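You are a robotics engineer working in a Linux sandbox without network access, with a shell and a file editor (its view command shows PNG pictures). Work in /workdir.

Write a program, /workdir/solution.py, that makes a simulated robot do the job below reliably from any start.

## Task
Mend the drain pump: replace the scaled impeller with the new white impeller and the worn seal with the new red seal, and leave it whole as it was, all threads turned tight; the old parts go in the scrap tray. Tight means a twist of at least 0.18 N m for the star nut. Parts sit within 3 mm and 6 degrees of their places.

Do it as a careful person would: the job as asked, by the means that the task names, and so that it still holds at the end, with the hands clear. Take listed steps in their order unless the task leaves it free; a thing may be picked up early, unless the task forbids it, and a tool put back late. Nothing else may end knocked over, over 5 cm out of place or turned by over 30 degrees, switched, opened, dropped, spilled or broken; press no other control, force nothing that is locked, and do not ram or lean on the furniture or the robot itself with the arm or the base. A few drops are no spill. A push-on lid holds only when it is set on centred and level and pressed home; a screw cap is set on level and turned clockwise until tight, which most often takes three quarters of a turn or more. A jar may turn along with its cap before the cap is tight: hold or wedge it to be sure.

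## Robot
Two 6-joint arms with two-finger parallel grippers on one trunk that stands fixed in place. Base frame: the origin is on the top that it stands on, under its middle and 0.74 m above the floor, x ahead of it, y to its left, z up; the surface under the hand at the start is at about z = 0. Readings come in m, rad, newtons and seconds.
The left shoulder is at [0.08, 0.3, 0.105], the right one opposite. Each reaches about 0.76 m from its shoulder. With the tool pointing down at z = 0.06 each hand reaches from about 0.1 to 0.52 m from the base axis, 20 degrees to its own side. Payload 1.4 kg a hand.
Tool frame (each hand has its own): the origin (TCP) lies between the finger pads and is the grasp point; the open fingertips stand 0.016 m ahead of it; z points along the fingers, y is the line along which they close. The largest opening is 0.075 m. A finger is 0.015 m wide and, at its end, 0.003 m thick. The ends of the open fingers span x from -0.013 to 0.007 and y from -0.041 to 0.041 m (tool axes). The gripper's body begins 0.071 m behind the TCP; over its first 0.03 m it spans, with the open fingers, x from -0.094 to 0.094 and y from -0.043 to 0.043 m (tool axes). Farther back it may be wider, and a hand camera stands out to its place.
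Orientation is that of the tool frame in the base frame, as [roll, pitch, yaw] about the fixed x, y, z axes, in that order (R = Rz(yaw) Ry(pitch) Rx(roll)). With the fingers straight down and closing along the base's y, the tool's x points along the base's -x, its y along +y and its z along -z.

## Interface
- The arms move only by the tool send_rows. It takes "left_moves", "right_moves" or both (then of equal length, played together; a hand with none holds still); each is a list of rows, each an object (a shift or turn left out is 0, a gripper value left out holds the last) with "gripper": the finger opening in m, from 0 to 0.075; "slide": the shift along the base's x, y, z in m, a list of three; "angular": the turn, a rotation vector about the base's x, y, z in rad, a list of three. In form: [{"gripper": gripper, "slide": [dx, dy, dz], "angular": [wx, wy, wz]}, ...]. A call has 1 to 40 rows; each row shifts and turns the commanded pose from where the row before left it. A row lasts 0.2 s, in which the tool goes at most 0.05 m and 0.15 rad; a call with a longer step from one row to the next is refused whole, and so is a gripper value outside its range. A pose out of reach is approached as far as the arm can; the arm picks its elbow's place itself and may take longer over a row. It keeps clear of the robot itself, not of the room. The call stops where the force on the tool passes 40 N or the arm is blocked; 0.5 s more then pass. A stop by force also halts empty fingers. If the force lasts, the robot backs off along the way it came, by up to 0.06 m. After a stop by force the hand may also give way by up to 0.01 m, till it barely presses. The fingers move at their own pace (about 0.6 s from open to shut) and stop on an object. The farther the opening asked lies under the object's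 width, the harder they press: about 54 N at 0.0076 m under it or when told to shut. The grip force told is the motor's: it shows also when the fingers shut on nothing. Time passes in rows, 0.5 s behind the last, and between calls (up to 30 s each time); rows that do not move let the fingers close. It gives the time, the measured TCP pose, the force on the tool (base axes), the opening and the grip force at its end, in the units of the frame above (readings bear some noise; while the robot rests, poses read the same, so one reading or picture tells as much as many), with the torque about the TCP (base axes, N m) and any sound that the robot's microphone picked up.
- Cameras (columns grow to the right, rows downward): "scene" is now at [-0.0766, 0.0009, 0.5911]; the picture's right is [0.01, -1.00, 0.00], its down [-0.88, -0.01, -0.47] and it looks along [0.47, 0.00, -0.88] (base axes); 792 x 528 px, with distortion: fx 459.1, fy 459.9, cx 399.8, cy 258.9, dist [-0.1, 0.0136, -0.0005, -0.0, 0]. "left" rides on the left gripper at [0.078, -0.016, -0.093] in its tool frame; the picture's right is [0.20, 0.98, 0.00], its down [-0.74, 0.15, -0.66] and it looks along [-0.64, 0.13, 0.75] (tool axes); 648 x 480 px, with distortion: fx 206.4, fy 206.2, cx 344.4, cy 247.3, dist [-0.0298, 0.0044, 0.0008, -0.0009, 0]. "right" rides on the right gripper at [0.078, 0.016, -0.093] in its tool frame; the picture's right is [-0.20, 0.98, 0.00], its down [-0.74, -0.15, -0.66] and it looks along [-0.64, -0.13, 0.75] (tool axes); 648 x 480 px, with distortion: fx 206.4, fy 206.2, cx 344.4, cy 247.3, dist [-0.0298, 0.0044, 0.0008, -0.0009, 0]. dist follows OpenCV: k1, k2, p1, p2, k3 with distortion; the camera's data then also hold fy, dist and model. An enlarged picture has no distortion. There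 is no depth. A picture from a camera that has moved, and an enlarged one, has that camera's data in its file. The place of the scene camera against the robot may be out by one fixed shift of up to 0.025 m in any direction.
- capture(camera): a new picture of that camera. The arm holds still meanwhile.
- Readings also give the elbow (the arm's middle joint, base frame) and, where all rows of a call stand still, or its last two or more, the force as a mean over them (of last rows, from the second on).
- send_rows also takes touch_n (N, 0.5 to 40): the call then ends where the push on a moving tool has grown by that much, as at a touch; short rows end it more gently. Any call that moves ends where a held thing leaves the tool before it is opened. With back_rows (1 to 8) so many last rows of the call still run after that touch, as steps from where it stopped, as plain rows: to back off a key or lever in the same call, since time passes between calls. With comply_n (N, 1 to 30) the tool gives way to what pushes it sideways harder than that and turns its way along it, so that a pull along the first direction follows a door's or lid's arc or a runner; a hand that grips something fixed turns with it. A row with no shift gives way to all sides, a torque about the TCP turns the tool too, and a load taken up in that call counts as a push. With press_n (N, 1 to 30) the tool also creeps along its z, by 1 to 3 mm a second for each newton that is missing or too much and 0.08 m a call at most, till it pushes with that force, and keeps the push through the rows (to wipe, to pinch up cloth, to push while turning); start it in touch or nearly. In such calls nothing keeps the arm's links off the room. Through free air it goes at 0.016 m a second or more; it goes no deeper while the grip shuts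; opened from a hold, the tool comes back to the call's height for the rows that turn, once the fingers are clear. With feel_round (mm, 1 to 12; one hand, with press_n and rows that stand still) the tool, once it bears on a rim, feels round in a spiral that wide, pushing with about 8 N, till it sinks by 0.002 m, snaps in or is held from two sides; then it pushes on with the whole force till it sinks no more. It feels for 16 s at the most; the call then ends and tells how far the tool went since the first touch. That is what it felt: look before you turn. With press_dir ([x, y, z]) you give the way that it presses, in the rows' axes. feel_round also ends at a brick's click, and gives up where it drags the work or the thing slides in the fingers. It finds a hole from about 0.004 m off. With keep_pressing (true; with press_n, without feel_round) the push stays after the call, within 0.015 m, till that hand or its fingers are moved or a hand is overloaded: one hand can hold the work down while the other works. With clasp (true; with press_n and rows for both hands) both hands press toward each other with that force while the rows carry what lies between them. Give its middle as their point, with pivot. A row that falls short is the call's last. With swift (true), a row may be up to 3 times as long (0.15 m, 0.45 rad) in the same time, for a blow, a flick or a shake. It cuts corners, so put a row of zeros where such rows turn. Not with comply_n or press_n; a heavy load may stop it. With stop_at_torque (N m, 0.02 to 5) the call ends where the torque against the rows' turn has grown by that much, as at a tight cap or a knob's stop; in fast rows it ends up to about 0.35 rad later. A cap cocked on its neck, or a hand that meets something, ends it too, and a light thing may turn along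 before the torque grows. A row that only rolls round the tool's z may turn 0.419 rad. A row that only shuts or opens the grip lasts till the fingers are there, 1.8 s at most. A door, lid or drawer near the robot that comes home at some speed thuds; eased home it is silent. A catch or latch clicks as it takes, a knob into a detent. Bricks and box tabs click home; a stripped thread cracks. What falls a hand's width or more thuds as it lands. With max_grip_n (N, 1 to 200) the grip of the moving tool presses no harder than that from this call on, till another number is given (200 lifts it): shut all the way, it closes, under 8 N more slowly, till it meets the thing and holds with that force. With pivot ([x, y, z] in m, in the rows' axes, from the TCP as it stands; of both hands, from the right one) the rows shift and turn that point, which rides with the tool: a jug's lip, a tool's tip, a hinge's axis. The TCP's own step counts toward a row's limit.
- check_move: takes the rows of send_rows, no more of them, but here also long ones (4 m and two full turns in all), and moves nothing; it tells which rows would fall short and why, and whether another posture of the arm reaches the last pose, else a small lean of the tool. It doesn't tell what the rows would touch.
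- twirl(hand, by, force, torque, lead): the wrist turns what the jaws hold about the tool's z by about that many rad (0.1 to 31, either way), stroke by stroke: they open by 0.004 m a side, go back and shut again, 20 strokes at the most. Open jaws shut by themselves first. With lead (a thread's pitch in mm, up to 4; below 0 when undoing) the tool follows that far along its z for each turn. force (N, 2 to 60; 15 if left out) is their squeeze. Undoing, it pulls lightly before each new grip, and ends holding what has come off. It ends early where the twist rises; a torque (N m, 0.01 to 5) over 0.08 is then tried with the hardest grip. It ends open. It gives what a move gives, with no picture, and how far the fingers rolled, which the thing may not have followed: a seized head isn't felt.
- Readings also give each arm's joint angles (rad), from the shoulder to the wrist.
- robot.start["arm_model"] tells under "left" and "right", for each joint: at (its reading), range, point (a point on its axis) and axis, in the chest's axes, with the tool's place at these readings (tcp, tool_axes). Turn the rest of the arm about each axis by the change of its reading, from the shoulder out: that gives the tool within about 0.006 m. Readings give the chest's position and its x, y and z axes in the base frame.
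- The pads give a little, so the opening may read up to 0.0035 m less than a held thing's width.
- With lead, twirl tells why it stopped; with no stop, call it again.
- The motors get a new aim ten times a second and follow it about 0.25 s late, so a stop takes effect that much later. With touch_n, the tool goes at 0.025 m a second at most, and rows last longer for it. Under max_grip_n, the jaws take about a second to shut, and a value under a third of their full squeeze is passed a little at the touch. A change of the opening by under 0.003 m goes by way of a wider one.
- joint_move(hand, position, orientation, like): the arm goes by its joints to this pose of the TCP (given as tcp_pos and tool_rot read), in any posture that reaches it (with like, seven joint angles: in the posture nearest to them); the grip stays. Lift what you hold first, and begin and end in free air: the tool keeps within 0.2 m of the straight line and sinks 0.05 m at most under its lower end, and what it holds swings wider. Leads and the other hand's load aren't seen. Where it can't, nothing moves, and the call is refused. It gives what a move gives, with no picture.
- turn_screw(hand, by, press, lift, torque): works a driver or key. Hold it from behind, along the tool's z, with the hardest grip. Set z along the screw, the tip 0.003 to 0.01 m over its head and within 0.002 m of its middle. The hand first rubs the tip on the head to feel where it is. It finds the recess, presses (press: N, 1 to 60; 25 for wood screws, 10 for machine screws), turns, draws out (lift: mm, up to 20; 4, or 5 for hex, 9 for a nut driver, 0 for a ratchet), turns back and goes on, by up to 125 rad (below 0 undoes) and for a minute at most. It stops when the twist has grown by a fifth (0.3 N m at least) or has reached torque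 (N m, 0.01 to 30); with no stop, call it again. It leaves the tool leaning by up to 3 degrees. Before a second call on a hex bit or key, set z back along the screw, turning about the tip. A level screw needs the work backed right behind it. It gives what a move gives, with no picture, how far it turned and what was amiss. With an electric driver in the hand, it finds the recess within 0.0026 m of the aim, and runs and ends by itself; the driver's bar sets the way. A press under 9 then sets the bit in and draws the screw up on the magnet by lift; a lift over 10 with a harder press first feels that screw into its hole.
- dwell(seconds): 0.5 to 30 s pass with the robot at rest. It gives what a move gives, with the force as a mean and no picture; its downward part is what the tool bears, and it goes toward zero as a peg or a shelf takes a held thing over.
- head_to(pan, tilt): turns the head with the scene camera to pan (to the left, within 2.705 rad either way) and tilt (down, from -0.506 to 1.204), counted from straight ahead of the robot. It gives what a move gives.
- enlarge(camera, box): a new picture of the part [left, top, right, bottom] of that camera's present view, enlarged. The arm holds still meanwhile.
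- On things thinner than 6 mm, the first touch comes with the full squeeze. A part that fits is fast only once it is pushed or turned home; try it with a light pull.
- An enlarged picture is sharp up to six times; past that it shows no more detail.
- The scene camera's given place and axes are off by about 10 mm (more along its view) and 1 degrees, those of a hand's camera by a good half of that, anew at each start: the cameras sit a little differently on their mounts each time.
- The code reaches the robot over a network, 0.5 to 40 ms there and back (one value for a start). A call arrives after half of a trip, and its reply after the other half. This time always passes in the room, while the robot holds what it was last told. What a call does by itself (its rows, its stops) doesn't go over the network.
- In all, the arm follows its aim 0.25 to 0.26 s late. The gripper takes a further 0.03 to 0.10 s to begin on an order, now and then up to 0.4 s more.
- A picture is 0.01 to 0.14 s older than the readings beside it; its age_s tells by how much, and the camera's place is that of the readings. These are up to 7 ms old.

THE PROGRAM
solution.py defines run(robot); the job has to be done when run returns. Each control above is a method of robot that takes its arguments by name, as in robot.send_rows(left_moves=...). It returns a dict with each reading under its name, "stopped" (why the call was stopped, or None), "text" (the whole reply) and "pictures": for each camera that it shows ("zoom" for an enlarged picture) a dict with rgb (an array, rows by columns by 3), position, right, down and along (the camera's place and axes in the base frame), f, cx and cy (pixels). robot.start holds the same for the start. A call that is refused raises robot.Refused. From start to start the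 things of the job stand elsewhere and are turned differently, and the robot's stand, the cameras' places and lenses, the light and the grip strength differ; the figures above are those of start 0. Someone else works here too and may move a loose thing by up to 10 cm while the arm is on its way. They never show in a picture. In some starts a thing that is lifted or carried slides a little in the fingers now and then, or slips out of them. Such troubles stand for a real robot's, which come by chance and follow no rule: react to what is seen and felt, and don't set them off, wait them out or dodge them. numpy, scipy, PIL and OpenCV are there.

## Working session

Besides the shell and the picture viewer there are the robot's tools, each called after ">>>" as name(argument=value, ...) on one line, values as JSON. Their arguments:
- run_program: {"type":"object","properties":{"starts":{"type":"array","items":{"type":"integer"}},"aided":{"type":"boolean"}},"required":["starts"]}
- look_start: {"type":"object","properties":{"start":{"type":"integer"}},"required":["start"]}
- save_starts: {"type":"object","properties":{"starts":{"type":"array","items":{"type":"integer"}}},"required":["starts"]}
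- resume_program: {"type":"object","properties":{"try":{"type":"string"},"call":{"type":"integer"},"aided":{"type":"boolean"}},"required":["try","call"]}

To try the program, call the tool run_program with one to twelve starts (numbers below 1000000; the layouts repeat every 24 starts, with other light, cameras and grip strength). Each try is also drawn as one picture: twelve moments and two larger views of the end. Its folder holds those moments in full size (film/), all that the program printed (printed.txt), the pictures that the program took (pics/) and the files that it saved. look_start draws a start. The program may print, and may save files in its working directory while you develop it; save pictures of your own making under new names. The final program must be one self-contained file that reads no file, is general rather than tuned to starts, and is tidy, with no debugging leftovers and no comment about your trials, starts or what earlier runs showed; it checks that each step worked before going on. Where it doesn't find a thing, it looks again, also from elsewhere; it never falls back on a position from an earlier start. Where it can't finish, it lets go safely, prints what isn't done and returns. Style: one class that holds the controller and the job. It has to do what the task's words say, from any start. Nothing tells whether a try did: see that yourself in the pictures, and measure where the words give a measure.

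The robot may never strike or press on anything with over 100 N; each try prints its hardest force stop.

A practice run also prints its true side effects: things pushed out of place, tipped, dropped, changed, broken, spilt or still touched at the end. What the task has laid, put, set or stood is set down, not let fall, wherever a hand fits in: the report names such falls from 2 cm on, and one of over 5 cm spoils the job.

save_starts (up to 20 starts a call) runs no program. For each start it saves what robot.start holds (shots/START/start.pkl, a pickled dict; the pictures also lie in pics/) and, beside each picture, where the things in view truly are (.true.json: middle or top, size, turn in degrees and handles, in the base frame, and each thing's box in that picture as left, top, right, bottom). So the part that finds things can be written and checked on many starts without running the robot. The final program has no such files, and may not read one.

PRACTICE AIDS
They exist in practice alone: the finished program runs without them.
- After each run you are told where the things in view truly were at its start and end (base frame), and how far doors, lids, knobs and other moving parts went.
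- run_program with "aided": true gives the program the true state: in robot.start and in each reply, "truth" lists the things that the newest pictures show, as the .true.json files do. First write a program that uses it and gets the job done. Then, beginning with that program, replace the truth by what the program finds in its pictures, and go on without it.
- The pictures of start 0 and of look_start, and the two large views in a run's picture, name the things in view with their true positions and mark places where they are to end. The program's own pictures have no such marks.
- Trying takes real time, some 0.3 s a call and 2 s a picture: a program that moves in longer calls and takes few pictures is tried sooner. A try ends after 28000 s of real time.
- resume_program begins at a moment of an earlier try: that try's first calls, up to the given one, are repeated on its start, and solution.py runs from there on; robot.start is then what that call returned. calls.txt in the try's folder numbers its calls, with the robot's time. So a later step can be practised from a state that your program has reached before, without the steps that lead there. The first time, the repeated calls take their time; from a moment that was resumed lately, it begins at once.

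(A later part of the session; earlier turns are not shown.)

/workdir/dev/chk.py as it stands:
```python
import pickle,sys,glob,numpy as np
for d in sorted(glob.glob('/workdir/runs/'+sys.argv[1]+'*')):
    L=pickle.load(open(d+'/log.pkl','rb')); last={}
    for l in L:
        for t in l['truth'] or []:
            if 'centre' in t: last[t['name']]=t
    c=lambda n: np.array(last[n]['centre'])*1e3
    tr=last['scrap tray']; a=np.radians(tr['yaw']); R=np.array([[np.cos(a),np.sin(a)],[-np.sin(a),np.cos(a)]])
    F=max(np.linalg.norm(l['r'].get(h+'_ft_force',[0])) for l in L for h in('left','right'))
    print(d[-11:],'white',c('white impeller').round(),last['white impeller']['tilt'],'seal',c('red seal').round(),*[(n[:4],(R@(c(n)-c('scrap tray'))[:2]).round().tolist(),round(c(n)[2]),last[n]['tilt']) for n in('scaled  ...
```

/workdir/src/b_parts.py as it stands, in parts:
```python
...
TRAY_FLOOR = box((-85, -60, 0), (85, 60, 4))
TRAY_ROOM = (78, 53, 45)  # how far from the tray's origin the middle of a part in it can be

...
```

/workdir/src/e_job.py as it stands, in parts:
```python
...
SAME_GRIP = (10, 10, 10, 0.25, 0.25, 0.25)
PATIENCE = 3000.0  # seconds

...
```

>>> run_program(starts=[86,90,92,97,3,4,5,6,7,8,9,10], aided=true)

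```text
start 86: the program ran to its end; ended at 1110 s after 727 calls; force stops 0; side effects: none; picture: runs/025_start86/film.png
truly, at the start (base frame, m): white impeller middle [0.171, -0.01, 0.027], turned 178.0 degrees; red seal middle [0.265, -0.214, 0.021], turned -92.0 degrees; pump housing middle [0.167, 0.15, 0.091], turned -90.0 degrees; clamp ring middle [0.2, 0.15, 0.097], turned -90.0 degrees; star nut middle [0.243, 0.15, 0.105], turned -90.0 degrees; star nut middle [0.156, 0.2, 0.105], turned -90.0 degrees; star nut middle [0.156, 0.1, 0.105], turned -90.0 degrees; worn seal middle [0.185, 0.15, 0.058], turned -90.0 degrees; scrap top [0.175, 0.494, 0.004], turned -64.0 degrees; second bench meter range knob middle [0.363, -0.371, 0.05], turned to 0.0 degrees (shut 0.0, open 180.0); bench meter middle [0.49, -0.31, 0.045], turned -90.0 degrees; pump leaflet middle [0.464, 0.264, 0.133], turned -104.0 degrees; spares block middle [0.266, -0.182, 0.011], turned -92.0 degrees; scrap tray middle [0.175, 0.494, 0.015], turned -64.0 degrees; notebook middle [0.505, -0.594, 0.007], turned -95.0 degrees
truly, at the end (base frame, m): red seal middle [0.185, 0.151, 0.058], turned -162.0 degrees; pump housing middle [0.166, 0.15, 0.091], turned -90.0 degrees; clamp ring middle [0.199, 0.151, 0.097], turned -90.0 degrees; star nut middle [0.243, 0.15, 0.105], turned -35.0 degrees; star nut middle [0.156, 0.2, 0.105], turned -42.0 degrees; star nut middle [0.156, 0.1, 0.105], turned -37.0 degrees; worn seal middle [0.19, 0.472, 0.007], turned -37.0 degrees; scrap top [0.171, 0.497, 0.004], turned -64.0 degrees; scrap tray middle [0.171, 0.497, 0.015], turned -64.0 degrees; second bench meter range knob middle [0.363, -0.371, 0.05], turned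 to 0.0 degrees (shut 0.0, open 180.0); door lock middle [0.135, -0.745, 0.01], turned -82.0 degrees; notebook middle [0.505, -0.594, 0.007], turned -95.0 degrees; spares block middle [0.266, -0.181, 0.011], turned -92.0 degrees; pump leaflet middle [0.464, 0.264, 0.133], turned -104.0 degrees; bench meter middle [0.49, -0.31, 0.045], turned -90.0 degrees; brown mailer left inner wall middle [0.097, -0.86, 0.002], turned to 0.0 degrees (shut 90.0, open 0.0)
truly, parts that move: second bench meter range knob turns from 0 (shut) to 180 (open) degrees: 0 at the start, 0 to 0 on the way, 0 at the end; brown mailer left inner wall turns from 90 (shut) to 0 (open) degrees: 0 at the start, 0 to 0 on the way, 0 at the end
The pump is mended.

start 90: the program ran to its end; ended at 1059 s after 695 calls; force stops 0; side effects: none; picture: runs/025_start90/film.png
truly, at the start (base frame, m): white impeller middle [0.228, -0.15, 0.027], turned -4.0 degrees; red seal middle [0.123, -0.086, 0.021], turned -109.0 degrees; pump housing middle [0.167, 0.15, 0.091], turned -90.0 degrees; clamp ring middle [0.2, 0.15, 0.097], turned -90.0 degrees; star nut middle [0.243, 0.15, 0.105], turned -90.0 degrees; star nut middle [0.156, 0.2, 0.105], turned -90.0 degrees; star nut middle [0.156, 0.1, 0.105], turned -90.0 degrees; scrap top [0.149, 0.489, 0.004], turned -69.0 degrees; second bench meter range knob middle [0.363, -0.371, 0.05], turned to 0.0 degrees (shut 0.0, open 180.0); bench meter middle [0.49, -0.31, 0.045], turned -90.0 degrees; pump leaflet middle [0.435, 0.156, 0.133], turned -100.0 degrees; scrap tray middle [0.149, 0.489, 0.015], turned -69.0 degrees; notebook middle [0.505, -0.594, 0.007], turned -95.0 degrees; spares block middle [0.133, -0.056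, 0.011], turned -109.0 degrees
truly, at the end (base frame, m): red seal middle [0.185, 0.15, 0.058], turned -22.0 degrees; pump housing middle [0.167, 0.15, 0.091], turned -90.0 degrees; clamp ring middle [0.2, 0.149, 0.097], turned -90.0 degrees; star nut middle [0.243, 0.15, 0.105], turned -49.0 degrees; star nut middle [0.156, 0.2, 0.105], turned -34.0 degrees; star nut middle [0.156, 0.1, 0.105], turned -60.0 degrees; worn seal middle [0.156, 0.463, 0.007], turned -25.0 degrees; scrap top [0.144, 0.492, 0.004], turned -70.0 degrees; scrap tray middle [0.144, 0.492, 0.015], turned -70.0 degrees; second bench meter range knob middle [0.363, -0.371, 0.05], turned to 0.0 degrees (shut 0.0, open 180.0); door lock middle [0.135, -0.745, 0.01], turned -82.0 degrees; notebook middle [0.505, -0.594, 0.007], turned -95.0 degrees; bench meter middle [0.49, -0.31, 0.045], turned -90.0 degrees; brown mailer left inner wall middle [0.097, -0.86, 0.002], turned to 0.0 degrees (shut 90.0, open 0.0); pump leaflet middle [0.435, 0.156, 0.133], turned -100.0 degrees; brown mailer left wall top middle [0.097, -0.894, 0.002], turned to 0.0 degrees (shut 90.0, open 0.0)
truly, parts that move: second bench meter range knob turns from 0 (shut) to 180 (open) degrees: 0 at the start, 0 to 0 on the way, 0 at the end; brown mailer left inner wall turns from 90 (shut) to 0 (open) degrees: 0 at the start, 0 to 0 on the way, 0 at the end; brown mailer left wall top turns from 90 (shut) to 0 (open) degrees: 0 at the start, 0 to 0 on the way, 0 at the end
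The pump is mended.

start 92: the program ran to its end; ended at 1229 s after 740 calls; force stops 0; side effects: none; picture: runs/025_start92/film.png
truly, at the start (base frame, m): white impeller middle [0.276, 0.155, 0.027], turned -97.0 degrees; red seal middle [0.168, -0.179, 0.021], turned -87.0 degrees; pump housing middle [0.167, 0.15, 0.091], turned -90.0 degrees; clamp ring middle [0.2, 0.15, 0.097], turned -90.0 degrees; star nut middle [0.243, 0.15, 0.105], turned -90.0 degrees; star nut middle [0.156, 0.2, 0.105], turned -90.0 degrees; star nut middle [0.156, 0.1, 0.105], turned -90.0 degrees; scrap top [0.135, 0.499, 0.004], turned -60.0 degrees; second bench meter range knob middle [0.363, -0.371, 0.05], turned to 0.0 degrees (shut 0.0, open 180.0); bench meter middle [0.49, -0.31, 0.045], turned -90.0 degrees; pump leaflet middle [0.454, 0.129, 0.133], turned -97.0 degrees; spares block middle [0.166, -0.147, 0.011], turned -87.0 degrees; scrap tray middle [0.135, 0.499, 0.015], turned -60.0 degrees; notebook middle [0.505, -0.594, 0.007], turned -95.0 degrees
truly, at the end (base frame, m): white impeller middle [0.185, 0.15, 0.053], turned -139.0 degrees; red seal middle [0.185, 0.15, 0.058], turned -58.0 degrees; pump housing middle [0.167, 0.15, 0.091], turned -90.0 degrees; clamp ring middle [0.2, 0.15, 0.097], turned -90.0 degrees; star nut middle [0.243, 0.15, 0.105], turned -106.0 degrees; star nut middle [0.156, 0.2, 0.105], turned -61.0 degrees; star nut middle [0.156, 0.1, 0.105], turned -48.0 degrees; scaled impeller middle [0.114, 0.533, 0.031], turned 35.0 degrees; scrap tray middle [0.13, 0.502, 0.015], turned -60.0 degrees; second bench meter range knob middle [0.363, -0.371, 0.05], turned to 0.0 degrees (shut 0.0, open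 180.0); door lock middle [0.135, -0.745, 0.01], turned -82.0 degrees; notebook middle [0.505, -0.594, 0.007], turned -95.0 degrees; bench meter middle [0.49, -0.31, 0.045], turned -90.0 degrees; spares block middle [0.166, -0.147, 0.011], turned -87.0 degrees; brown mailer left inner wall middle [0.097, -0.86, 0.002], turned to 0.0 degrees (shut 90.0, open 0.0); brown mailer left wall top middle [0.097, -0.894, 0.002], turned to 0.0 degrees (shut 90.0, open 0.0)
truly, parts that move: second bench meter range knob turns from 0 (shut) to 180 (open) degrees: 0 at the start, 0 to 0 on the way, 0 at the end; brown mailer left inner wall turns from 90 (shut) to 0 (open) degrees: 0 at the start, 0 to 0 on the way, 0 at the end; brown mailer left wall top turns from 90 (shut) to 0 (open) degrees: 0 at the start, 0 to 0 on the way, 0 at the end
The pump is mended.

start 97: the program ran to its end; ended at 1107 s after 715 calls; force stops 0; side effects: none; picture: runs/025_start97/film.png
truly, at the start (base frame, m): white impeller middle [0.279, -0.328, 0.027], turned 86.0 degrees; red seal middle [0.188, -0.499, 0.021], turned -57.0 degrees; pump housing middle [0.167, -0.15, 0.091], turned -90.0 degrees; clamp ring middle [0.2, -0.15, 0.097], turned -90.0 degrees; star nut middle [0.243, -0.15, 0.105], turned -90.0 degrees; star nut middle [0.156, -0.1, 0.105], turned -90.0 degrees; star nut middle [0.156, -0.2, 0.105], turned -90.0 degrees; scrap top [0.236, 0.103, 0.004], turned -79.0 degrees; spares block middle [0.17, -0.472, 0.011], turned -57.0 degrees; pump leaflet middle [0.45, -0.07, 0.133], turned -94.0 degrees; scrap tray middle [0.236, 0.103, 0.015], turned -79.0 degrees; bench meter middle [0.49, -0.61, 0.045], turned -90.0 degrees; second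 bench meter range knob middle [0.363, -0.671, 0.05], turned to 0.0 degrees (shut 0.0, open 180.0)
truly, at the end (base frame, m): red seal middle [0.185, -0.15, 0.058], turned 1.0 degrees; pump housing middle [0.166, -0.15, 0.091], turned -90.0 degrees; clamp ring middle [0.199, -0.15, 0.097], turned -90.0 degrees; star nut middle [0.243, -0.15, 0.105], turned -74.0 degrees; star nut middle [0.156, -0.1, 0.105], turned -44.0 degrees; star nut middle [0.156, -0.2, 0.105], turned -105.0 degrees; scaled impeller middle [0.23, 0.141, 0.031], turned -71.0 degrees; worn seal middle [0.244, 0.074, 0.007], turned -33.0 degrees; scrap top [0.232, 0.105, 0.004], turned -79.0 degrees; spares block middle [0.169, -0.472, 0.011], turned -58.0 degrees; second bench meter range knob middle [0.363, -0.671, 0.05], turned to 0.0 degrees (shut 0.0, open 180.0); bench meter middle [0.49, -0.61, 0.045], turned -90.0 degrees; scrap tray middle [0.232, 0.105, 0.015], turned -79.0 degrees
truly, parts that move: second bench meter range knob turns from 0 (shut) to 180 (open) degrees: 0 at the start, 0 to 0 on the way, 0 at the end
Mishap: the fingers missed the red seal.
The pump is mended.

start 3: the program ran to its end; ended at 1087 s after 704 calls; force stops 0; side effects: none; picture: runs/025_start3/film.png
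truly, at the start (base frame, m): white impeller middle [0.313, 0.27, 0.027], turned -107.0 degrees; red seal middle [0.305, -0.081, 0.021], turned -57.0 degrees; pump housing middle [0.167, 0.15, 0.091], turned -90.0 degrees; clamp ring middle [0.2, 0.15, 0.097], turned -90.0 degrees; star nut middle [0.243, 0.15, 0.105], turned -90.0 degrees; star nut middle [0.156, 0.2, 0.105], turned -90.0 degrees; star nut middle [0.156, 0.1, 0.105], turned -90.0 degrees; worn seal middle [0.185, 0.15, 0.058], turned -90.0 degrees; scrap top [0.133, 0.499, 0.004], turned -63.0 degrees; second bench meter range knob middle [0.363, -0.37, 0.05], turned to 0.0 degrees (shut 0.0, open 180.0); pump leaflet middle [0.486, 0.27, 0.133], turned -92.0 degrees; bench meter middle [0.49, -0.31, 0.045], turned -90.0 degrees; spares block middle [0.288, -0.054, 0.011], turned -57.0 degrees; notebook middle [0.505, -0.594, 0.007], turned -95.0 degrees; scrap tray middle [0.133, 0.499, 0.015], turned -63.0 degrees
truly, at the end (base frame, m): white impeller middle [0.185, 0.15, 0.053], turned -34.0 degrees; red seal middle [0.185, 0.15, 0.058], turned 81.0 degrees; pump housing middle [0.167, 0.15, 0.091], turned -90.0 degrees; clamp ring middle [0.2, 0.15, 0.097], turned -91.0 degrees; star nut middle [0.243, 0.15, 0.105], turned -38.0 degrees; star nut middle [0.156, 0.2, 0.105], turned -90.0 degrees; star nut middle [0.156, 0.1, 0.105], turned -58.0 degrees; scaled impeller middle [0.113, 0.535, 0.031], turned 42.0 degrees; worn seal middle [0.144, 0.474, 0.007], turned -27.0 degrees; scrap top [0.127, 0.502, 0.004], turned -64.0 degrees; scrap tray middle [0.127, 0.502, 0.015], turned -64.0 degrees; second bench meter range knob middle [0.363, -0.37, 0.05], turned to 0.0 degrees (shut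 0.0, open 180.0); door lock middle [0.135, -0.745, 0.01], turned -82.0 degrees; notebook middle [0.505, -0.594, 0.007], turned -95.0 degrees; bench meter middle [0.49, -0.31, 0.045], turned -90.0 degrees; pump leaflet middle [0.486, 0.27, 0.133], turned -92.0 degrees
truly, parts that move: second bench meter range knob turns from 0 (shut) to 180 (open) degrees: 0 at the start, 0 to 0 on the way, 0 at the end
The pump is mended.

start 4: the program ran to its end; ended at 1134 s after 728 calls; force stops 0; side effects: none; picture: runs/025_start4/film.png
truly, at the start (base frame, m): white impeller middle [0.289, -0.167, 0.027], turned -168.0 degrees; red seal middle [0.131, -0.517, 0.021], turned -111.0 degrees; pump housing middle [0.167, -0.15, 0.091], turned -90.0 degrees; clamp ring middle [0.2, -0.15, 0.097], turned -90.0 degrees; star nut middle [0.243, -0.15, 0.105], turned -90.0 degrees; star nut middle [0.156, -0.1, 0.105], turned -90.0 degrees; star nut middle [0.156, -0.2, 0.105], turned -90.0 degrees; worn seal middle [0.185, -0.15, 0.058], turned -90.0 degrees; scrap top [0.234, 0.171, 0.004], turned -126.0 degrees; pump leaflet middle [0.505, -0.152, 0.133], turned -91.0 degrees; scrap tray middle [0.234, 0.171, 0.015], turned -126.0 degrees; bench meter middle [0.49, -0.61, 0.045], turned -90.0 degrees; spares block middle [0.143, -0.487, 0.011], turned -111.0 degrees; second bench meter range knob middle [0.363, -0.671, 0.05], turned to 0.0 degrees (shut 0.0, open 180.0)
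truly, at the end (base frame, m): red seal middle [0.185, -0.15, 0.058], turned -33.0 degrees; pump housing middle [0.166, -0.15, 0.091], turned -90.0 degrees; clamp ring middle [0.2, -0.149, 0.097], turned -90.0 degrees; star nut middle [0.243, -0.15, 0.105], turned -39.0 degrees; star nut middle [0.156, -0.1, 0.105], turned -45.0 degrees; star nut middle [0.156, -0.2, 0.105], turned -96.0 degrees; scaled impeller middle [0.217, 0.148, 0.031], turned -64.0 degrees; worn seal middle [0.256, 0.197, 0.007], turned -153.0 degrees; scrap top [0.237, 0.175, 0.004], turned -126.0 degrees; spares block middle [0.143, -0.487, 0.011], turned -111.0 degrees; second bench meter range knob middle [0.363, -0.671, 0.05], turned to 0.0 degrees (shut 0.0, open 180.0); bench meter middle [0.49, -0.61, 0.045], turned -90.0 degrees; scrap tray middle [0.237, 0.175, 0.015], turned -126.0 degrees
truly, parts that move: second bench meter range knob turns from 0 (shut) to 180 (open) degrees: 0 at the start, 0 to 0 on the way, 0 at the end
Mishap: the white impeller is not where it was.
The pump is mended.

start 5: the program ran to its end; ended at 1122 s after 721 calls; force stops 0; side effects: none; picture: runs/025_start5/film.png
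truly, at the start (base frame, m): white impeller middle [0.393, -0.246, 0.027], turned 154.0 degrees; red seal middle [0.156, -0.172, 0.021], turned -123.0 degrees; pump housing middle [0.167, 0.05, 0.091], turned -90.0 degrees; clamp ring middle [0.2, 0.05, 0.097], turned -90.0 degrees; star nut middle [0.243, 0.05, 0.105], turned -90.0 degrees; star nut middle [0.156, 0.1, 0.105], turned -90.0 degrees; star nut middle [0.156, 0.0, 0.105], turned -90.0 degrees; scrap top [0.26, 0.36, 0.004], turned -64.0 degrees; bench meter middle [0.49, -0.41, 0.045], turned -90.0 degrees; scrap tray middle [0.26, 0.36, 0.015], turned -64.0 degrees; second bench meter range knob middle [0.363, -0.471, 0.05], turned to 0.0 degrees (shut 0.0, open 180.0); pump leaflet middle [0.503, 0.092, 0.133], turned -94.0 degrees; spares block middle [0.173, -0.145, 0.011], turned -123.0 degrees; notebook middle [0.505, -0.694, 0.007], turned -95.0 degrees
truly, at the end (base frame, m): red seal middle [0.186, 0.05, 0.058], turned -113.0 degrees; pump housing middle [0.166, 0.05, 0.091], turned -90.0 degrees; clamp ring middle [0.199, 0.051, 0.097], turned -90.0 degrees; star nut middle [0.243, 0.05, 0.105], turned -85.0 degrees; star nut middle [0.156, 0.1, 0.105], turned -85.0 degrees; star nut middle [0.156, 0.0, 0.105], turned -33.0 degrees; scaled impeller middle [0.246, 0.403, 0.031], turned 2.0 degrees; worn seal middle [0.276, 0.339, 0.007], turned -76.0 degrees; scrap top [0.259, 0.365, 0.004], turned -63.0 degrees; second bench meter range knob middle [0.363, -0.471, 0.05], turned to 0.0 degrees (shut 0.0, open 180.0); scrap tray middle [0.259, 0.365, 0.015], turned -63.0 degrees; bench meter middle [0.49, -0.41, 0.045], turned -90.0 degrees; door lock middle [0.135, -0.845, 0.01],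 turned -82.0 degrees; spares block middle [0.173, -0.146, 0.011], turned -123.0 degrees; notebook middle [0.505, -0.694, 0.007], turned -95.0 degrees
truly, parts that move: second bench meter range knob turns from 0 (shut) to 180 (open) degrees: 0 at the start, 0 to 0 on the way, 0 at the end
The pump is mended.

start 6: the program ran to its end; ended at 1145 s after 728 calls; force stops 0; side effects: none; picture: runs/025_start6/film.png
truly, at the start (base frame, m): white impeller middle [0.211, -0.193, 0.027], turned 50.0 degrees; red seal middle [0.262, -0.423, 0.021], turned -102.0 degrees; pump housing middle [0.167, -0.05, 0.091], turned -90.0 degrees; clamp ring middle [0.2, -0.05, 0.097], turned -90.0 degrees; star nut middle [0.243, -0.05, 0.105], turned -90.0 degrees; star nut middle [0.156, 0.0, 0.105], turned -90.0 degrees; star nut middle [0.156, -0.1, 0.105], turned -90.0 degrees; scrap top [0.288, 0.243, 0.004], turned -103.0 degrees; scrap tray middle [0.288, 0.243, 0.015], turned -103.0 degrees; spares block middle [0.269, -0.392, 0.011], turned -102.0 degrees; bench meter middle [0.49, -0.51, 0.045], turned -90.0 degrees; second bench meter range knob middle [0.363, -0.571, 0.05], turned to 0.0 degrees (shut 0.0, open 180.0); pump leaflet middle [0.482, 0.004, 0.133], turned -90.0 degrees
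truly, at the end (base frame, m): red seal middle [0.185, -0.05, 0.058], turned -14.0 degrees; pump housing middle [0.167, -0.051, 0.091], turned -90.0 degrees; clamp ring middle [0.199, -0.05, 0.097], turned -90.0 degrees; star nut middle [0.243, -0.05, 0.105], turned -47.0 degrees; star nut middle [0.156, 0.0, 0.105], turned -36.0 degrees; star nut middle [0.156, -0.1, 0.105], turned -61.0 degrees; scaled impeller middle [0.282, 0.213, 0.031], turned -32.0 degrees; worn seal middle [0.294, 0.273, 0.007], turned -40.0 degrees; scrap top [0.284, 0.246, 0.004], turned -102.0 degrees; spares block middle [0.269, -0.392, 0.011], turned -102.0 degrees; second bench meter range knob middle [0.363, -0.571, 0.05], turned to 0.0 degrees (shut 0.0, open 180.0); scrap tray middle [0.284, 0.246, 0.015], turned -102.0 degrees; bench meter middle [0.49, -0.51, 0.045], turned -90.0 degrees
truly, parts that move: second bench meter range knob turns from 0 (shut) to 180 (open) degrees: 0 at the start, 0 to 0 on the way, 0 at the end
The pump is mended.

start 7: the program ran to its end; ended at 1105 s after 720 calls; force stops 0; side effects: none; picture: runs/025_start7/film.png
truly, at the start (base frame, m): white impeller middle [0.182, -0.186, 0.027], turned -109.0 degrees; red seal middle [0.112, -0.076, 0.021], turned -121.0 degrees; pump housing middle [0.167, 0.15, 0.091], turned -90.0 degrees; clamp ring middle [0.2, 0.15, 0.097], turned -90.0 degrees; star nut middle [0.243, 0.15, 0.105], turned -90.0 degrees; star nut middle [0.156, 0.2, 0.105], turned -90.0 degrees; star nut middle [0.156, 0.1, 0.105], turned -90.0 degrees; scrap top [0.217, 0.376, 0.004], turned -75.0 degrees; second bench meter range knob middle [0.363, -0.371, 0.05], turned to 0.0 degrees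 (shut 0.0, open 180.0); bench meter middle [0.49, -0.31, 0.045], turned -90.0 degrees; scrap tray middle [0.217, 0.376, 0.015], turned -75.0 degrees; pump leaflet middle [0.462, 0.148, 0.133], turned -90.0 degrees; notebook middle [0.505, -0.594, 0.007], turned -95.0 degrees; spares block middle [0.128, -0.049, 0.011], turned -121.0 degrees
truly, at the end (base frame, m): red seal middle [0.185, 0.15, 0.058], turned -35.0 degrees; pump housing middle [0.167, 0.15, 0.091], turned -90.0 degrees; clamp ring middle [0.199, 0.15, 0.097], turned -91.0 degrees; star nut middle [0.243, 0.15, 0.105], turned -28.0 degrees; star nut middle [0.156, 0.2, 0.105], turned 12.0 degrees; star nut middle [0.156, 0.1, 0.105], turned 5.0 degrees; scaled impeller middle [0.207, 0.417, 0.031], turned 0.0 degrees; worn seal middle [0.226, 0.352, 0.007], turned -67.0 degrees; scrap top [0.214, 0.382, 0.004], turned -75.0 degrees; scrap tray middle [0.214, 0.382, 0.015], turned -75.0 degrees; second bench meter range knob middle [0.363, -0.371, 0.05], turned to 0.0 degrees (shut 0.0, open 180.0); door lock middle [0.135, -0.745, 0.01], turned -82.0 degrees; notebook middle [0.505, -0.594, 0.007], turned -95.0 degrees; bench meter middle [0.49, -0.31, 0.045], turned -90.0 degrees; brown mailer left inner wall middle [0.097, -0.86, 0.002], turned to 0.0 degrees (shut 90.0, open 0.0); brown mailer left wall top middle [0.097, -0.894, 0.002], turned to 0.0 degrees (shut 90.0, open 0.0)
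truly, parts that move: second bench meter range knob turns from 0 (shut) to 180 (open) degrees: 0 at the start, 0 to 0 on the way, 0 at the end; brown mailer left inner wall turns from 90 (shut) to 0 (open) degrees: 0 at the start, 0 to 0 on the way, 0 at the end; brown mailer left wall top turns from 90 (shut) to 0 (open) degrees: 0 at the start, 0 to 0 on the way, 0 at the end
The pump is mended.

start 8: the program ran to its end; ended at 1160 s after 736 calls; force stops 0; side effects: none; picture: runs/025_start8/film.png
truly, at the start (base frame, m): white impeller middle [0.232, -0.35, 0.027], turned 138.0 degrees; red seal middle [0.148, -0.53, 0.021], turned -64.0 degrees; pump housing middle [0.167, -0.15, 0.091], turned -90.0 degrees; clamp ring middle [0.2, -0.15, 0.097], turned -90.0 degrees; star nut middle [0.243, -0.15, 0.105], turned -90.0 degrees; star nut middle [0.156, -0.1, 0.105], turned -90.0 degrees; star nut middle [0.156, -0.2, 0.105], turned -90.0 degrees; worn seal middle [0.185, -0.15, 0.058], turned -90.0 degrees; scrap top [0.162, 0.104, 0.004], turned -62.0 degrees; pump leaflet middle [0.472, -0.174, 0.133], turned -94.0 degrees; spares block middle [0.134, -0.501, 0.011], turned -64.0 degrees; scrap tray middle [0.162, 0.104, 0.015], turned -62.0 degrees; bench meter middle [0.49, -0.61, 0.045], turned -90.0 degrees; second bench meter range knob middle [0.363, -0.671, 0.05], turned to 0.0 degrees (shut 0.0, open 180.0)
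truly, at the end (base frame, m): red seal middle [0.185, -0.15, 0.058], turned 2.0 degrees; pump housing middle [0.166, -0.149, 0.091], turned -90.0 degrees; clamp ring middle [0.199, -0.15, 0.097], turned -90.0 degrees; star nut middle [0.243, -0.15, 0.105], turned 4.0 degrees; star nut middle [0.156, -0.1, 0.105], turned -43.0 degrees; star nut middle [0.156, -0.2, 0.105], turned 109.0 degrees; scaled impeller middle [0.146, 0.133, 0.031], turned -172.0 degrees; worn seal middle [0.178, 0.082, 0.007], turned -41.0 degrees; scrap top [0.16, 0.105, 0.004], turned -62.0 degrees; spares block middle [0.134, -0.501, 0.011], turned -64.0 degrees; second bench meter range knob middle [0.363, -0.671, 0.05], turned to 0.0 degrees (shut 0.0, open 180.0); bench meter middle [0.49, -0.61, 0.045], turned -90.0 degrees; scrap tray middle [0.16, 0.105, 0.015], turned -62.0 degrees; pump leaflet middle [0.472, -0.174, 0.133], turned -94.0 degrees
truly, parts that move: second bench meter range knob turns from 0 (shut) to 180 (open) degrees: 0 at the start, 0 to 0 on the way, 0 at the end
Mishap: the third nut has slipped out of the fingers.
The pump is mended.

start 9: the program ran to its end; ended at 1937 s after 871 calls; force stops 0; side effects: none; picture: runs/025_start9/film.png
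truly, at the start (base frame, m): white impeller middle [0.308, 0.279, 0.027], turned 97.0 degrees; red seal middle [0.171, -0.149, 0.021], turned -59.0 degrees; pump housing middle [0.167, 0.15, 0.091], turned -90.0 degrees; clamp ring middle [0.2, 0.15, 0.097], turned -90.0 degrees; star nut middle [0.243, 0.15, 0.105], turned -90.0 degrees; star nut middle [0.156, 0.2, 0.105], turned -90.0 degrees; star nut middle [0.156, 0.1, 0.105], turned -90.0 degrees; worn seal middle [0.185, 0.15, 0.058], turned -90.0 degrees; scrap top [0.198, 0.503, 0.004], turned -112.0 degrees; second bench meter range knob middle [0.363, -0.371, 0.05], turned to 0.0 degrees (shut 0.0, open 180.0); bench meter middle [0.49, -0.31, 0.045], turned -90.0 degrees; pump leaflet middle [0.509, 0.097, 0.133], turned -92.0 degrees; scrap tray middle [0.198, 0.503, 0.015], turned -112.0 degrees; spares block middle [0.154, -0.122, 0.011], turned -59.0 degrees; notebook middle [0.505, -0.594, 0.007], turned -95.0 degrees
truly, at the end (base frame, m): white impeller middle [0.185, 0.15, 0.053], turned 51.0 degrees; red seal middle [0.185, 0.15, 0.058], turned -78.0 degrees; pump housing middle [0.167, 0.15, 0.091], turned -90.0 degrees; clamp ring middle [0.2, 0.151, 0.097], turned -90.0 degrees; star nut middle [0.243, 0.15, 0.105], turned -93.0 degrees; star nut middle [0.156, 0.2, 0.105], turned -81.0 degrees; star nut middle [0.156, 0.1, 0.105], turned -90.0 degrees; scrap tray middle [0.195, 0.505, 0.015], turned -111.0 degrees; second bench meter range knob middle [0.363, -0.371, 0.05], turned to 0.0 degrees (shut 0.0, open 180.0); door lock middle [0.135, -0.745, 0.01], turned -82.0 degrees; notebook middle [0.505, -0.594, 0.007], turned -95.0 degrees; bench meter middle [0.49, -0.31, 0.045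], turned -90.0 degrees; brown mailer left inner wall middle [0.097, -0.86, 0.002], turned to 0.0 degrees (shut 90.0, open 0.0); spares block middle [0.154, -0.121, 0.011], turned -59.0 degrees; brown mailer left wall top middle [0.097, -0.894, 0.002], turned to 0.0 degrees (shut 90.0, open 0.0)
truly, parts that move: second bench meter range knob turns from 0 (shut) to 180 (open) degrees: 0 at the start, 0 to 0 on the way, 0 at the end; brown mailer left inner wall turns from 90 (shut) to 0 (open) degrees: 0 at the start, 0 to 0 on the way, 0 at the end; brown mailer left wall top turns from 90 (shut) to 0 (open) degrees: 0 at the start, 0 to 0 on the way, 0 at the end
Mishap: the housing has slipped out of the fingers.
The pump is mended.

start 10: the program ran to its end; ended at 1118 s after 718 calls; force stops 0; side effects: none; picture: runs/025_start10/film.png
truly, at the start (base frame, m): white impeller middle [0.081, -0.075, 0.027], turned -155.0 degrees; red seal middle [0.31, -0.295, 0.021], turned -89.0 degrees; pump housing middle [0.167, 0.05, 0.091], turned -90.0 degrees; clamp ring middle [0.2, 0.05, 0.097], turned -90.0 degrees; star nut middle [0.243, 0.05, 0.105], turned -90.0 degrees; star nut middle [0.156, 0.1, 0.105], turned -90.0 degrees; star nut middle [0.156, 0.0, 0.105], turned -90.0 degrees; worn seal middle [0.185, 0.05, 0.058], turned -90.0 degrees; scrap top [0.212, 0.377, 0.004], turned -93.0 degrees; spares block middle [0.309, -0.263, 0.011], turned -89.0 degrees; bench meter middle [0.49, -0.41, 0.045], turned -90.0 degrees; scrap tray middle [0.212, 0.377, 0.015], turned -93.0 degrees; second bench meter range knob middle [0.363, -0.471, 0.05], turned to 0.0 degrees (shut 0.0, open 180.0); pump leaflet middle [0.419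, 0.065, 0.133], turned -86.0 degrees; notebook middle [0.505, -0.694, 0.007], turned -95.0 degrees
truly, at the end (base frame, m): red seal middle [0.185, 0.05, 0.058], turned 173.0 degrees; pump housing middle [0.166, 0.05, 0.091], turned -90.0 degrees; clamp ring middle [0.199, 0.05, 0.097], turned -90.0 degrees; star nut middle [0.243, 0.05, 0.105], turned -36.0 degrees; star nut middle [0.156, 0.1, 0.105], turned -56.0 degrees; star nut middle [0.156, 0.0, 0.105], turned -37.0 degrees; scaled impeller middle [0.211, 0.341, 0.031], turned 47.0 degrees; worn seal middle [0.212, 0.41, 0.007], turned -93.0 degrees; scrap top [0.212, 0.382, 0.004], turned -93.0 degrees; scrap tray middle [0.212, 0.382, 0.015], turned -93.0 degrees; second bench meter range knob middle [0.363, -0.471, 0.05], turned to 0.0 degrees (shut 0.0, open 180.0); spares block middle [0.309, -0.263, 0.011], turned -89.0 degrees; bench meter middle [0.49, -0.41, 0.045], turned -90.0 degrees; door lock middle [0.135, -0.845, 0.01], turned -82.0 degrees; notebook middle [0.505, -0.694, 0.007], turned -95.0 degrees
truly, parts that move: second bench meter range knob turns from 0 (shut) to 180 (open) degrees: 0 at the start, 0 to 0 on the way, 0 at the end
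The pump is mended.
```

```bash
cd /workdir; python3 dev/chk.py 025; grep -h "in tray" runs/025*/out.txt | cut -c1-150; grep "MISHAP" runs/025*/out.txt | cut -c1-200; cat runs/025_start9/printed.txt
```

```text
025_start10 white [186.  50.  53.] 0 seal [185.  50.  58.] ('scal', [41.0, 1.0], 31, 0) ('worn', [-28.0, -1.0], 7, 0) Fmax 12
/025_start3 white [185. 150.  53.] 0 seal [185. 150.  58.] ('scal', [-36.0, 2.0], 31, 0) ('worn', [33.0, 3.0], 7, 0) Fmax 12
/025_start4 white [ 185. -150.   53.] 0 seal [ 185. -150.   58.] ('scal', [34.0, -0.0], 31, 0) ('worn', [-29.0, 2.0], 7, 0) Fmax 13
/025_start5 white [185.  50.  53.] 0 seal [186.  50.  58.] ('scal', [-40.0, 6.0], 31, 0) ('worn', [31.0, 3.0], 7, 0) Fmax 11
/025_start6 white [186. -50.  53.] 0 seal [185. -50.  58.] ('scal', [33.0, 5.0], 31, 0) ('worn', [-28.0, 4.0], 7, 0) Fmax 11
/025_start7 white [185. 150.  53.] 0 seal [185. 150.  58.] ('scal', [-36.0, 2.0], 31, 0) ('worn', [32.0, 4.0], 7, 0) Fmax 13
/025_start8 white [ 185. -150.   53.] 0 seal [ 185. -150.   58.] ('scal', [-31.0, 1.0], 31, 0) ('worn', [29.0, 5.0], 7, 0) Fmax 11
025_start86 white [185. 150.  53.] 0 seal [185. 151.  58.] ('scal', [-34.0, 2.0], 31, 0) ('worn', [31.0, 6.0], 7, 0) Fmax 13
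/025_start9 white [185. 150.  53.] 0 seal [185. 150.  58.] ('scal', [36.0, -2.0], 31, 0) ('worn', [-31.0, 1.0], 7, 0) Fmax 12
025_start90 white [185. 150.  53.] 0 seal [185. 150.  58.] ('scal', [-35.0, 2.0], 31, 0) ('worn', [31.0, 1.0], 7, 0) Fmax 14
025_start92 white [185. 150.  53.] 0 seal [185. 150.  58.] ('scal', [-35.0, 2.0], 31, 0) ('worn', [34.0, 2.0], 7, 0) Fmax 13
025_start97 white [ 186. -150.   53.] 0 seal [ 185. -150.   58.] ('scal', [-36.0, 5.0], 31, 0) ('worn', [33.0, 6.0], 7, 0) Fmax 11
275/476 in tray [ 32.3   1.3   7.7] TRUE [212, 410, 7] yaw -93.0 tilt 0
301/511 in tray [-37.4   0.5  36. ] TRUE [211, 341, 31] yaw 47.0 tilt 0
267/463 in tray [-27.    1.2   7.6] TRUE [144, 474, 7] yaw -27.0 tilt 0
293/501 in tray [ 35.1   0.4  36.3] TRUE [113, 535, 31] yaw 42.0 tilt 0
279/494 in tray [ 33.8   1.5  11.5] TRUE [256, 197, 7] yaw -153.0 tilt 0
307/529 in tray [-34.3  -0.6  32.1] TRUE [217, 148, 31] yaw -64.0 tilt 0
273/476 in tray [-27.8  -1.8   8.6] TRUE [276, 339, 7] yaw -76.0 tilt 0
300/512 in tray [38.2 -1.  38.9] TRUE [246, 403, 31] yaw 2.0 tilt 0
285/511 in tray [ 30.5   1.5   8.1] TRUE [294, 273, 7] yaw -40.0 tilt 0
312/547 in tray [-34.8  -1.1  37.3] TRUE [282, 213, 31] yaw -32.0 tilt 0
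285/496 in tray [-27.1   0.6  10.5] TRUE [226, 352, 7] yaw -67.0 tilt 0
311/531 in tray [ 35.4   0.9  38.4] TRUE [207, 417, 31] yaw 0.0 tilt 0
292/549 in tray [-29.4  -0.6   9.9] TRUE [178, 82, 7] yaw -41.0 tilt 0
317/581 in tray [ 34.5   1.2  35.1] TRUE [146, 133, 31] yaw -172.0 tilt 0
274/467 in tray [-28.4  -0.5  10.4] TRUE [190, 472, 7] yaw -37.0 tilt 0
300/504 in tray [ 35.4   0.2  35.5] TRUE [158, 529, 31] yaw 31.0 tilt 0
430/1321 in tray [ 31.3   4.   10.6] TRUE [207, 534, 7] yaw -31.0 tilt 0
457/1358 in tray [-35.2   1.1  32.7] TRUE [180, 472, 31] yaw 18.0 tilt 0
273/466 in tray [-26.9   3.2   7.5] TRUE [156, 463, 7] yaw -25.0 tilt 0
298/502 in tray [ 34.4   0.5  38. ] TRUE [134, 526, 31] yaw 35.0 tilt 0
299/573 in tray [28.4 -1.6  7.7] TRUE [150, 474, 7] yaw -23.0 tilt 0
325/611 in tray [-33.6  -0.7  37.4] TRUE [114, 533, 31] yaw 35.0 tilt 0
266/475 in tray [-29.7  -0.8   8.1] TRUE [244, 74, 7] yaw -33.0 tilt 0
291/506 in tray [33.6 -2.2 37.3] TRUE [230, 141, 31] yaw -71.0 tilt 0
runs/025_start4/out.txt:313/549 MISHAP LookupError('the white impeller is not where it was') 
runs/025_start8/out.txt:188/376 MISHAP LookupError('the third nut has slipped out of the fingers') 
runs/025_start9/out.txt:215/395 MISHAP LookupError('the housing has slipped out of the fingers') 
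runs/025_start97/out.txt:348/572 MISHAP LookupError('the fingers missed the red seal') 
Mishap: the housing has slipped out of the fingers.
The pump is mended.
```

```bash
cd /workdir; awk -F/ '$1>=205 && $1<=410' runs/025_start9/out.txt | cut -c1-230 | head -90; echo; awk -F/ '$1>=335 && $1<=375' runs/025_start97/out.txt | cut -c1-220
```

```text
205/379 standing q0.89 [ 0.3  0.8 -1.   1.3  0.  -0.3] 
205/379 ===== take off the housing
206/379 plan housing left -4.2 [ 0.   0.   0.2] (0, 46, 35.5, 52)
208/387 pump q0.82 miss [ 0.3 -0.   0.2 -0.1 -0.   0.2]
210/389 pump q0.87 miss [ 0.4  0.5  0.   0.   0.   0. ]
213/392 held q0.85 moved [ 0.3  0.2  0.   0.2  0.3  0.1]
214/392 park housing [ 236.  332.    0.] [-0.  -0.  -1.2]
215/395 short stopped in row 9 (left hand): the held thing left the tool; the commanded pose is now the measured one stopped in row 9 (left hand): the held thing left the tool; the commanded pose is now the measured one
215/395 MISHAP LookupError('the housing has slipped out of the fingers') 
219/401 pump q0.70 miss [-1.2  0.4  0.   0.3  0.2 -0.2]
220/401 fallen on seat 0.24 (np.float64(0.34829289948102615), np.float64(0.29472624073974885), np.float64(0.5525641341069332)) TRUE [237, 122, 72] yaw -14.0 tilt 61
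225/412 inspect housing [ 293.4   76.3   14. ] [np.float64(0.0)] 0.45 TRUE [237, 122, 72] yaw -14.0 tilt 61
229/429 inspect housing [ 184.6  149.5   80. ] (40, 52, 64, 76, 88) 0.45 TRUE [237, 122, 72] yaw -14.0 tilt 61
233/469 inspect housing [ 268.3  265.7   20. ] (0, 12) 0.45 TRUE [237, 122, 72] yaw -14.0 tilt 61
237/490 inspect housing [ 574.1  322.9   14. ] [np.float64(0.0)] 0.45 TRUE [237, 122, 72] yaw -14.0 tilt 61
243/513 inspect housing [ 262.2   48.6   14. ] [np.float64(0.0)] 0.45 TRUE [237, 122, 72] yaw -14.0 tilt 61
247/536 inspect housing [ 406.1  230.4   14. ] [np.float64(0.0)] 0.45 TRUE [237, 122, 72] yaw -14.0 tilt 61
253/566 inspect housing [ 274.2  141.    14. ] [np.float64(0.0)] 0.58 [ 235.3  131.6   87. ] 60.94 TRUE [237, 122, 72] yaw -14.0 tilt 61
257/599 inspect housing [ 596.   341.7   14. ] [np.float64(0.0)] 0.58 [ 235.3  131.6   87. ] 60.94 TRUE [237, 122, 72] yaw -14.0 tilt 61
262/633 eye 0.98 [-7.   4.6 -2.2  0.   0.  -0. ]
264/637 pump q0.69 miss [-1.9  3.4  1.   0.5  0.1 -2. ]
266/641 pump q0.75 miss [-0.3 -1.1  0.  -0.  -0.1  0.3]
268/646 pump not seen 0.60
270/650 pump q0.66 miss [-1.3  1.6  0.2  0.1 -0.   0. ]
274/660 inspect housing [ 509.7 -149.    14. ] [np.float64(0.0)] 0.58 [ 235.3  131.6   87. ] 60.94 TRUE [237, 122, 72] yaw -14.0 tilt 61
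278/682 inspect housing [ 551.3 -149.    14. ] [np.float64(0.0)] 0.58 [ 235.3  131.6   87. ] 60.94 TRUE [237, 122, 72] yaw -14.0 tilt 61
285/705 inspect housing [ 401.2  284.9   14. ] [np.float64(0.0)] 0.58 [ 235.3  131.6   87. ] 60.94 TRUE [237, 122, 72] yaw -14.0 tilt 61
289/738 inspect housing [ 314.1  735.6   14. ] [np.float64(0.0)] 0.58 [ 235.3  131.6   87. ] 60.94 TRUE [237, 122, 72] yaw -14.0 tilt 61
295/763 inspect housing [ 331.1   82.6   14. ] [np.float64(0.0)] 0.58 [ 235.3  131.6   87. ] 60.94 TRUE [237, 122, 72] yaw -14.0 tilt 61
300/789 inspect housing [111.5 -95.4  14. ] [np.float64(0.0)] 0.58 [ 235.3  131.6   87. ] 60.94 TRUE [237, 122, 72] yaw -14.0 tilt 61
307/831 inspect housing [ 291.3  737.1   14. ] [np.float64(0.0)] 0.58 [ 235.3  131.6   87. ] 60.94 TRUE [237, 122, 72] yaw -14.0 tilt 61
311/850 inspect housing [ 465.4  725.8   14. ] [np.float64(0.0)] 0.58 [ 235.3  131.6   87. ] 60.94 TRUE [237, 122, 72] yaw -14.0 tilt 61
319/878 inspect housing [ 497.   353.7   14. ] [np.float64(0.0)] 0.58 [ 235.3  131.6   87. ] 60.94 TRUE [237, 122, 72] yaw -14.0 tilt 61
323/896 inspect housing [ 406.3  104.2   14. ] [np.float64(0.0)] 0.58 [ 235.3  131.6   87. ] 60.94 TRUE [237, 122, 72] yaw -14.0 tilt 61
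331/946 inspect housing [ 293.2  226.9   14. ] [np.float64(0.0)] 0.58 [ 235.3  131.6   87. ] 60.94 TRUE [237, 122, 72] yaw -14.0 tilt 61
335/964 inspect housing [ 553.8  340.2   14. ] [np.float64(0.0)] 0.58 [ 235.3  131.6   87. ] 60.94 TRUE [237, 122, 72] yaw -14.0 tilt 61
343/1007 inspect housing [ 323.4  245.5   14. ] [np.float64(0.0)] 0.58 [ 235.3  131.6   87. ] 60.94 TRUE [237, 122, 72] yaw -14.0 tilt 61
347/1026 inspect housing [ 278.   169.9   14. ] [np.float64(0.0)] 0.58 [ 235.3  131.6   87. ] 60.94 TRUE [237, 122, 72] yaw -14.0 tilt 61
354/1062 inspect housing [397.7 -23.3  14. ] [np.float64(0.0)] 0.58 [ 235.3  131.6   87. ] 60.94 TRUE [237, 122, 72] yaw -14.0 tilt 61
358/1091 inspect housing [ 541.2 -185.8   14. ] [np.float64(0.0)] 0.58 [ 235.3  131.6   87. ] 60.94 TRUE [237, 122, 72] yaw -14.0 tilt 61
364/1115 inspect housing [ 366.1 -296.1   14. ] [np.float64(0.0)] 0.58 [ 235.3  131.6   87. ] 60.94 TRUE [237, 122, 72] yaw -14.0 tilt 61
368/1154 inspect housing [ 362.3 -383.    14. ] [np.float64(0.0)] 0.58 [ 235.3  131.6   87. ] 60.94 TRUE [237, 122, 72] yaw -14.0 tilt 61
374/1187 inspect housing [ 135.5 -456.6   14. ] [np.float64(0.0)] 0.58 [ 235.3  131.6   87. ] 60.94 TRUE [237, 122, 72] yaw -14.0 tilt 61
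378/1221 inspect housing [ -19.5 -464.1   14. ] [np.float64(0.0)] 0.58 [ 235.3  131.6   87. ] 60.94 TRUE [237, 122, 72] yaw -14.0 tilt 61
379/1221 plan housing right -54.7 [-0.  -0.5 -0.1] (0, 46, 35.5, 52)
382/1252 standing q0.89 [ 1.8  2.4 -0.6 -0.  -0.2 22.3] TRUE [237, 122, 72] yaw -14.0 tilt 61
384/1254 standing q0.86 [ 0.3  0.7  0.1  0.2 -0.  -0.1] TRUE [237, 122, 72] yaw -14.0 tilt 61
386/1257 standing q0.91 [ 0.3  0.2 -0.1 -0.1 -0.  -0. ] TRUE [237, 122, 72] yaw -14.0 tilt 61
389/1262 held q0.70 moved [-12.1   3.1  -6.4   0.3   2.   -2.1]
390/1262 park housing [248. -64.   0.] [-0.5  0.1  1.4]
392/1269 held q0.89 moved [ 0.1  0.4  0.2  0.4  0.1  0.1]
393/1269 place taken 0 368
400/1276 set down housing [247.5 -65.3   2.2] lag 5.4 [-0.2, 1.3, 2.1]
404/1280 standing q0.85 [-1.  -0.   2.5  0.6  0.4  0.1] TRUE [264, -72, 31] yaw 63.0 tilt 0
404/1280 ===== scrap the worn seal
407/1293 plan worn seal left -42.9 [ 0.   0.   0.8] (0, 2.8, 56, 68)
409/1299 pump q0.89 miss [ 1.7 -0.2  0.4 -0.4 -0.5 -0.1]

336/557 relocate red seal 0.8367986 [-1.4  5.5  5.3] TRUE [188, -499, 21] yaw -57.0 tilt 0
338/559 standing q0.94 [ 0.6 -0.2 -0.7 -0.1  0.9  0. ] 
340/561 standing q0.82 [ 0.3  0.1 -0.2 -0.2  0.7 -0. ] 
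348/572 MISHAP LookupError('the fingers missed the red seal') 
351/576 plan red seal right -18.0 [ 0.  0.  0.] (0, 2.8, 56, 68)
353/580 relocate red seal 0.8403422 [-2.   0.2  1.8] TRUE [186, -499, 21] yaw -57.0 tilt 0
355/582 standing q0.89 [ 0.2 -0.6 -1.6 -0.1  0.9  0. ] 
357/584 standing q0.83 [ 0.5  0.4 -0.  -0.3  0.8  0.1] 
361/588 held q0.95 moved [-0.1 -0.9  0.2 -0.5  1.   0. ]
364/595 pump q0.80 miss [ 0.9 -1.6  0.3  0.1 -0.  -0.1]
365/595 held q0.96 moved [ 0.  -0.1 -0.1 -0.3  0.3  0. ]
365/595 line up 14.5 [-2.8 -1.3 23.5  0.   0.1 -0. ]
367/597 pump q0.79 miss [ 0.5 -0.5  0.3  0.1 -0.  -0. ]
368/597 held q0.98 moved [ 0.  -0.  -0.  -0.2  0.1  0. ]
368/597 line up 14.5 [-0.3 -0.4 15.1 -0.1  0.2 -0. ]
```

```bash
cd /workdir; grep -h "END real" runs/025*/out.txt; sed -i 's/^TRAY_ROOM = (78, 53, 45)/TRAY_ROOM = (78, 53, 48)/' src/b_parts.py; sed -i 's/^PATIENCE = 3000.0/PATIENCE = 4000.0/' src/e_job.py; rm -rf src_v10; cp -r src src_v10; python3 build.py final; cp solution.py cps/final_v10.py; md5sum solution.py; wc -l solution.py; awk 'length>120' solution.py | wc -l; grep -n "#D\|note(\|self.true\|self.skip\|self.bug\|open(\|pickle\|truth" solution.py; python3 -m pyflakes solution.py 2>&1 | head; diff cps/final_v9.py solution.py; grep -n "^class \|^import\|^from" solution.py
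```

```text
718/1118 END real 1521
704/1087 END real 1523
728/1134 END real 1572
721/1122 END real 1545
728/1145 END real 1608
720/1105 END real 1575
736/1160 END real 1667
727/1110 END real 1517
871/1937 END real 2626
695/1059 END real 1476
740/1228 END real 1663
715/1107 END real 1532
3a7702c9ba33a103c1050370358462f0  solution.py
1940 solution.py
0
python3.13: No module named pyflakes
256a257
> TRAY_ROOM = (78, 53, 48)  # how far from the tray's origin the middle of a part in it can be
794c795
< PATIENCE = 3000.0  # seconds
---
> PATIENCE = 4000.0  # seconds
1063c1064
<         names = self.fitted + ["scrap tray"] * (but in self.fallen)
---
>         names = self.fitted + ["scrap tray"] * (but in self.fallen or but in SCRAP)
1273c1274,1275
<         last, best, tried = apply(self.where[name], centre_of(PARTS[name][0])), (0.45, None), np.zeros((1, 3))
---
>         part = PARTS[name][0]
>         last, best, tried = apply(self.where[name], centre_of(part)), (0.45, None), np.zeros((1, 3))
1290c1292,1293
<         self.where[name] = settled(PARTS[name][0], best[1])
---
>         seen = settled(part, best[1])
>         self.where[name] = seen if tipped(seen) or part is not RING else nearest_turn(part, seen, self.where[name])
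1415c1418,1420
<         ways = [(self.merit(hand, tool, name, hold, rise) - 6 * (part is RING and k > 0), tool)
---
>         # The clamp ring fits in three ways, but had best go back on the pump as it was.
>         astray = 15 * (part is RING and goal[2, 3] > 20)
>         ways = [(self.merit(hand, tool, name, hold, rise) - astray * (k > 0), tool)
1609c1614
<         """Lower the held part until it is borne, let go and draw back."""
---
>         """Lower the held part until it is borne, let go, draw back and see how it stands."""
1624a1630,1634
>         if not self.sight_loose(name):
>             self.rise(40)
>             self.relocate(name)
>         elif not tipped(self.where[name]):
>             self.fallen.discard(name)
1647c1657
<         """Set the held part down on a free place of the table and see how it stands."""
---
>         """Set the held part down on a free place of the table."""
1656,1662c1666
<                 self.set_down(where)
<                 if not self.sight_loose(name):
<                     self.rise(40)
<                     self.relocate(name)
<                 elif not tipped(self.where[name]):
<                     self.fallen.discard(name)
<                 return
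---
>                 return self.set_down(where)
1871a1876,1878
>         inside = apply(inverse(self.where["scrap tray"]) @ self.where[name], centre_of(PARTS[name][0]))
>         if (np.abs(inside) > TRAY_ROOM).any():
>             raise LookupError(f"the {name} is not in the tray")
5:from itertools import chain
7:import cv2
8:import numpy as np
9:from scipy.spatial import ConvexHull
10:from scipy.spatial.transform import Rotation
798:class PumpRepair:
```

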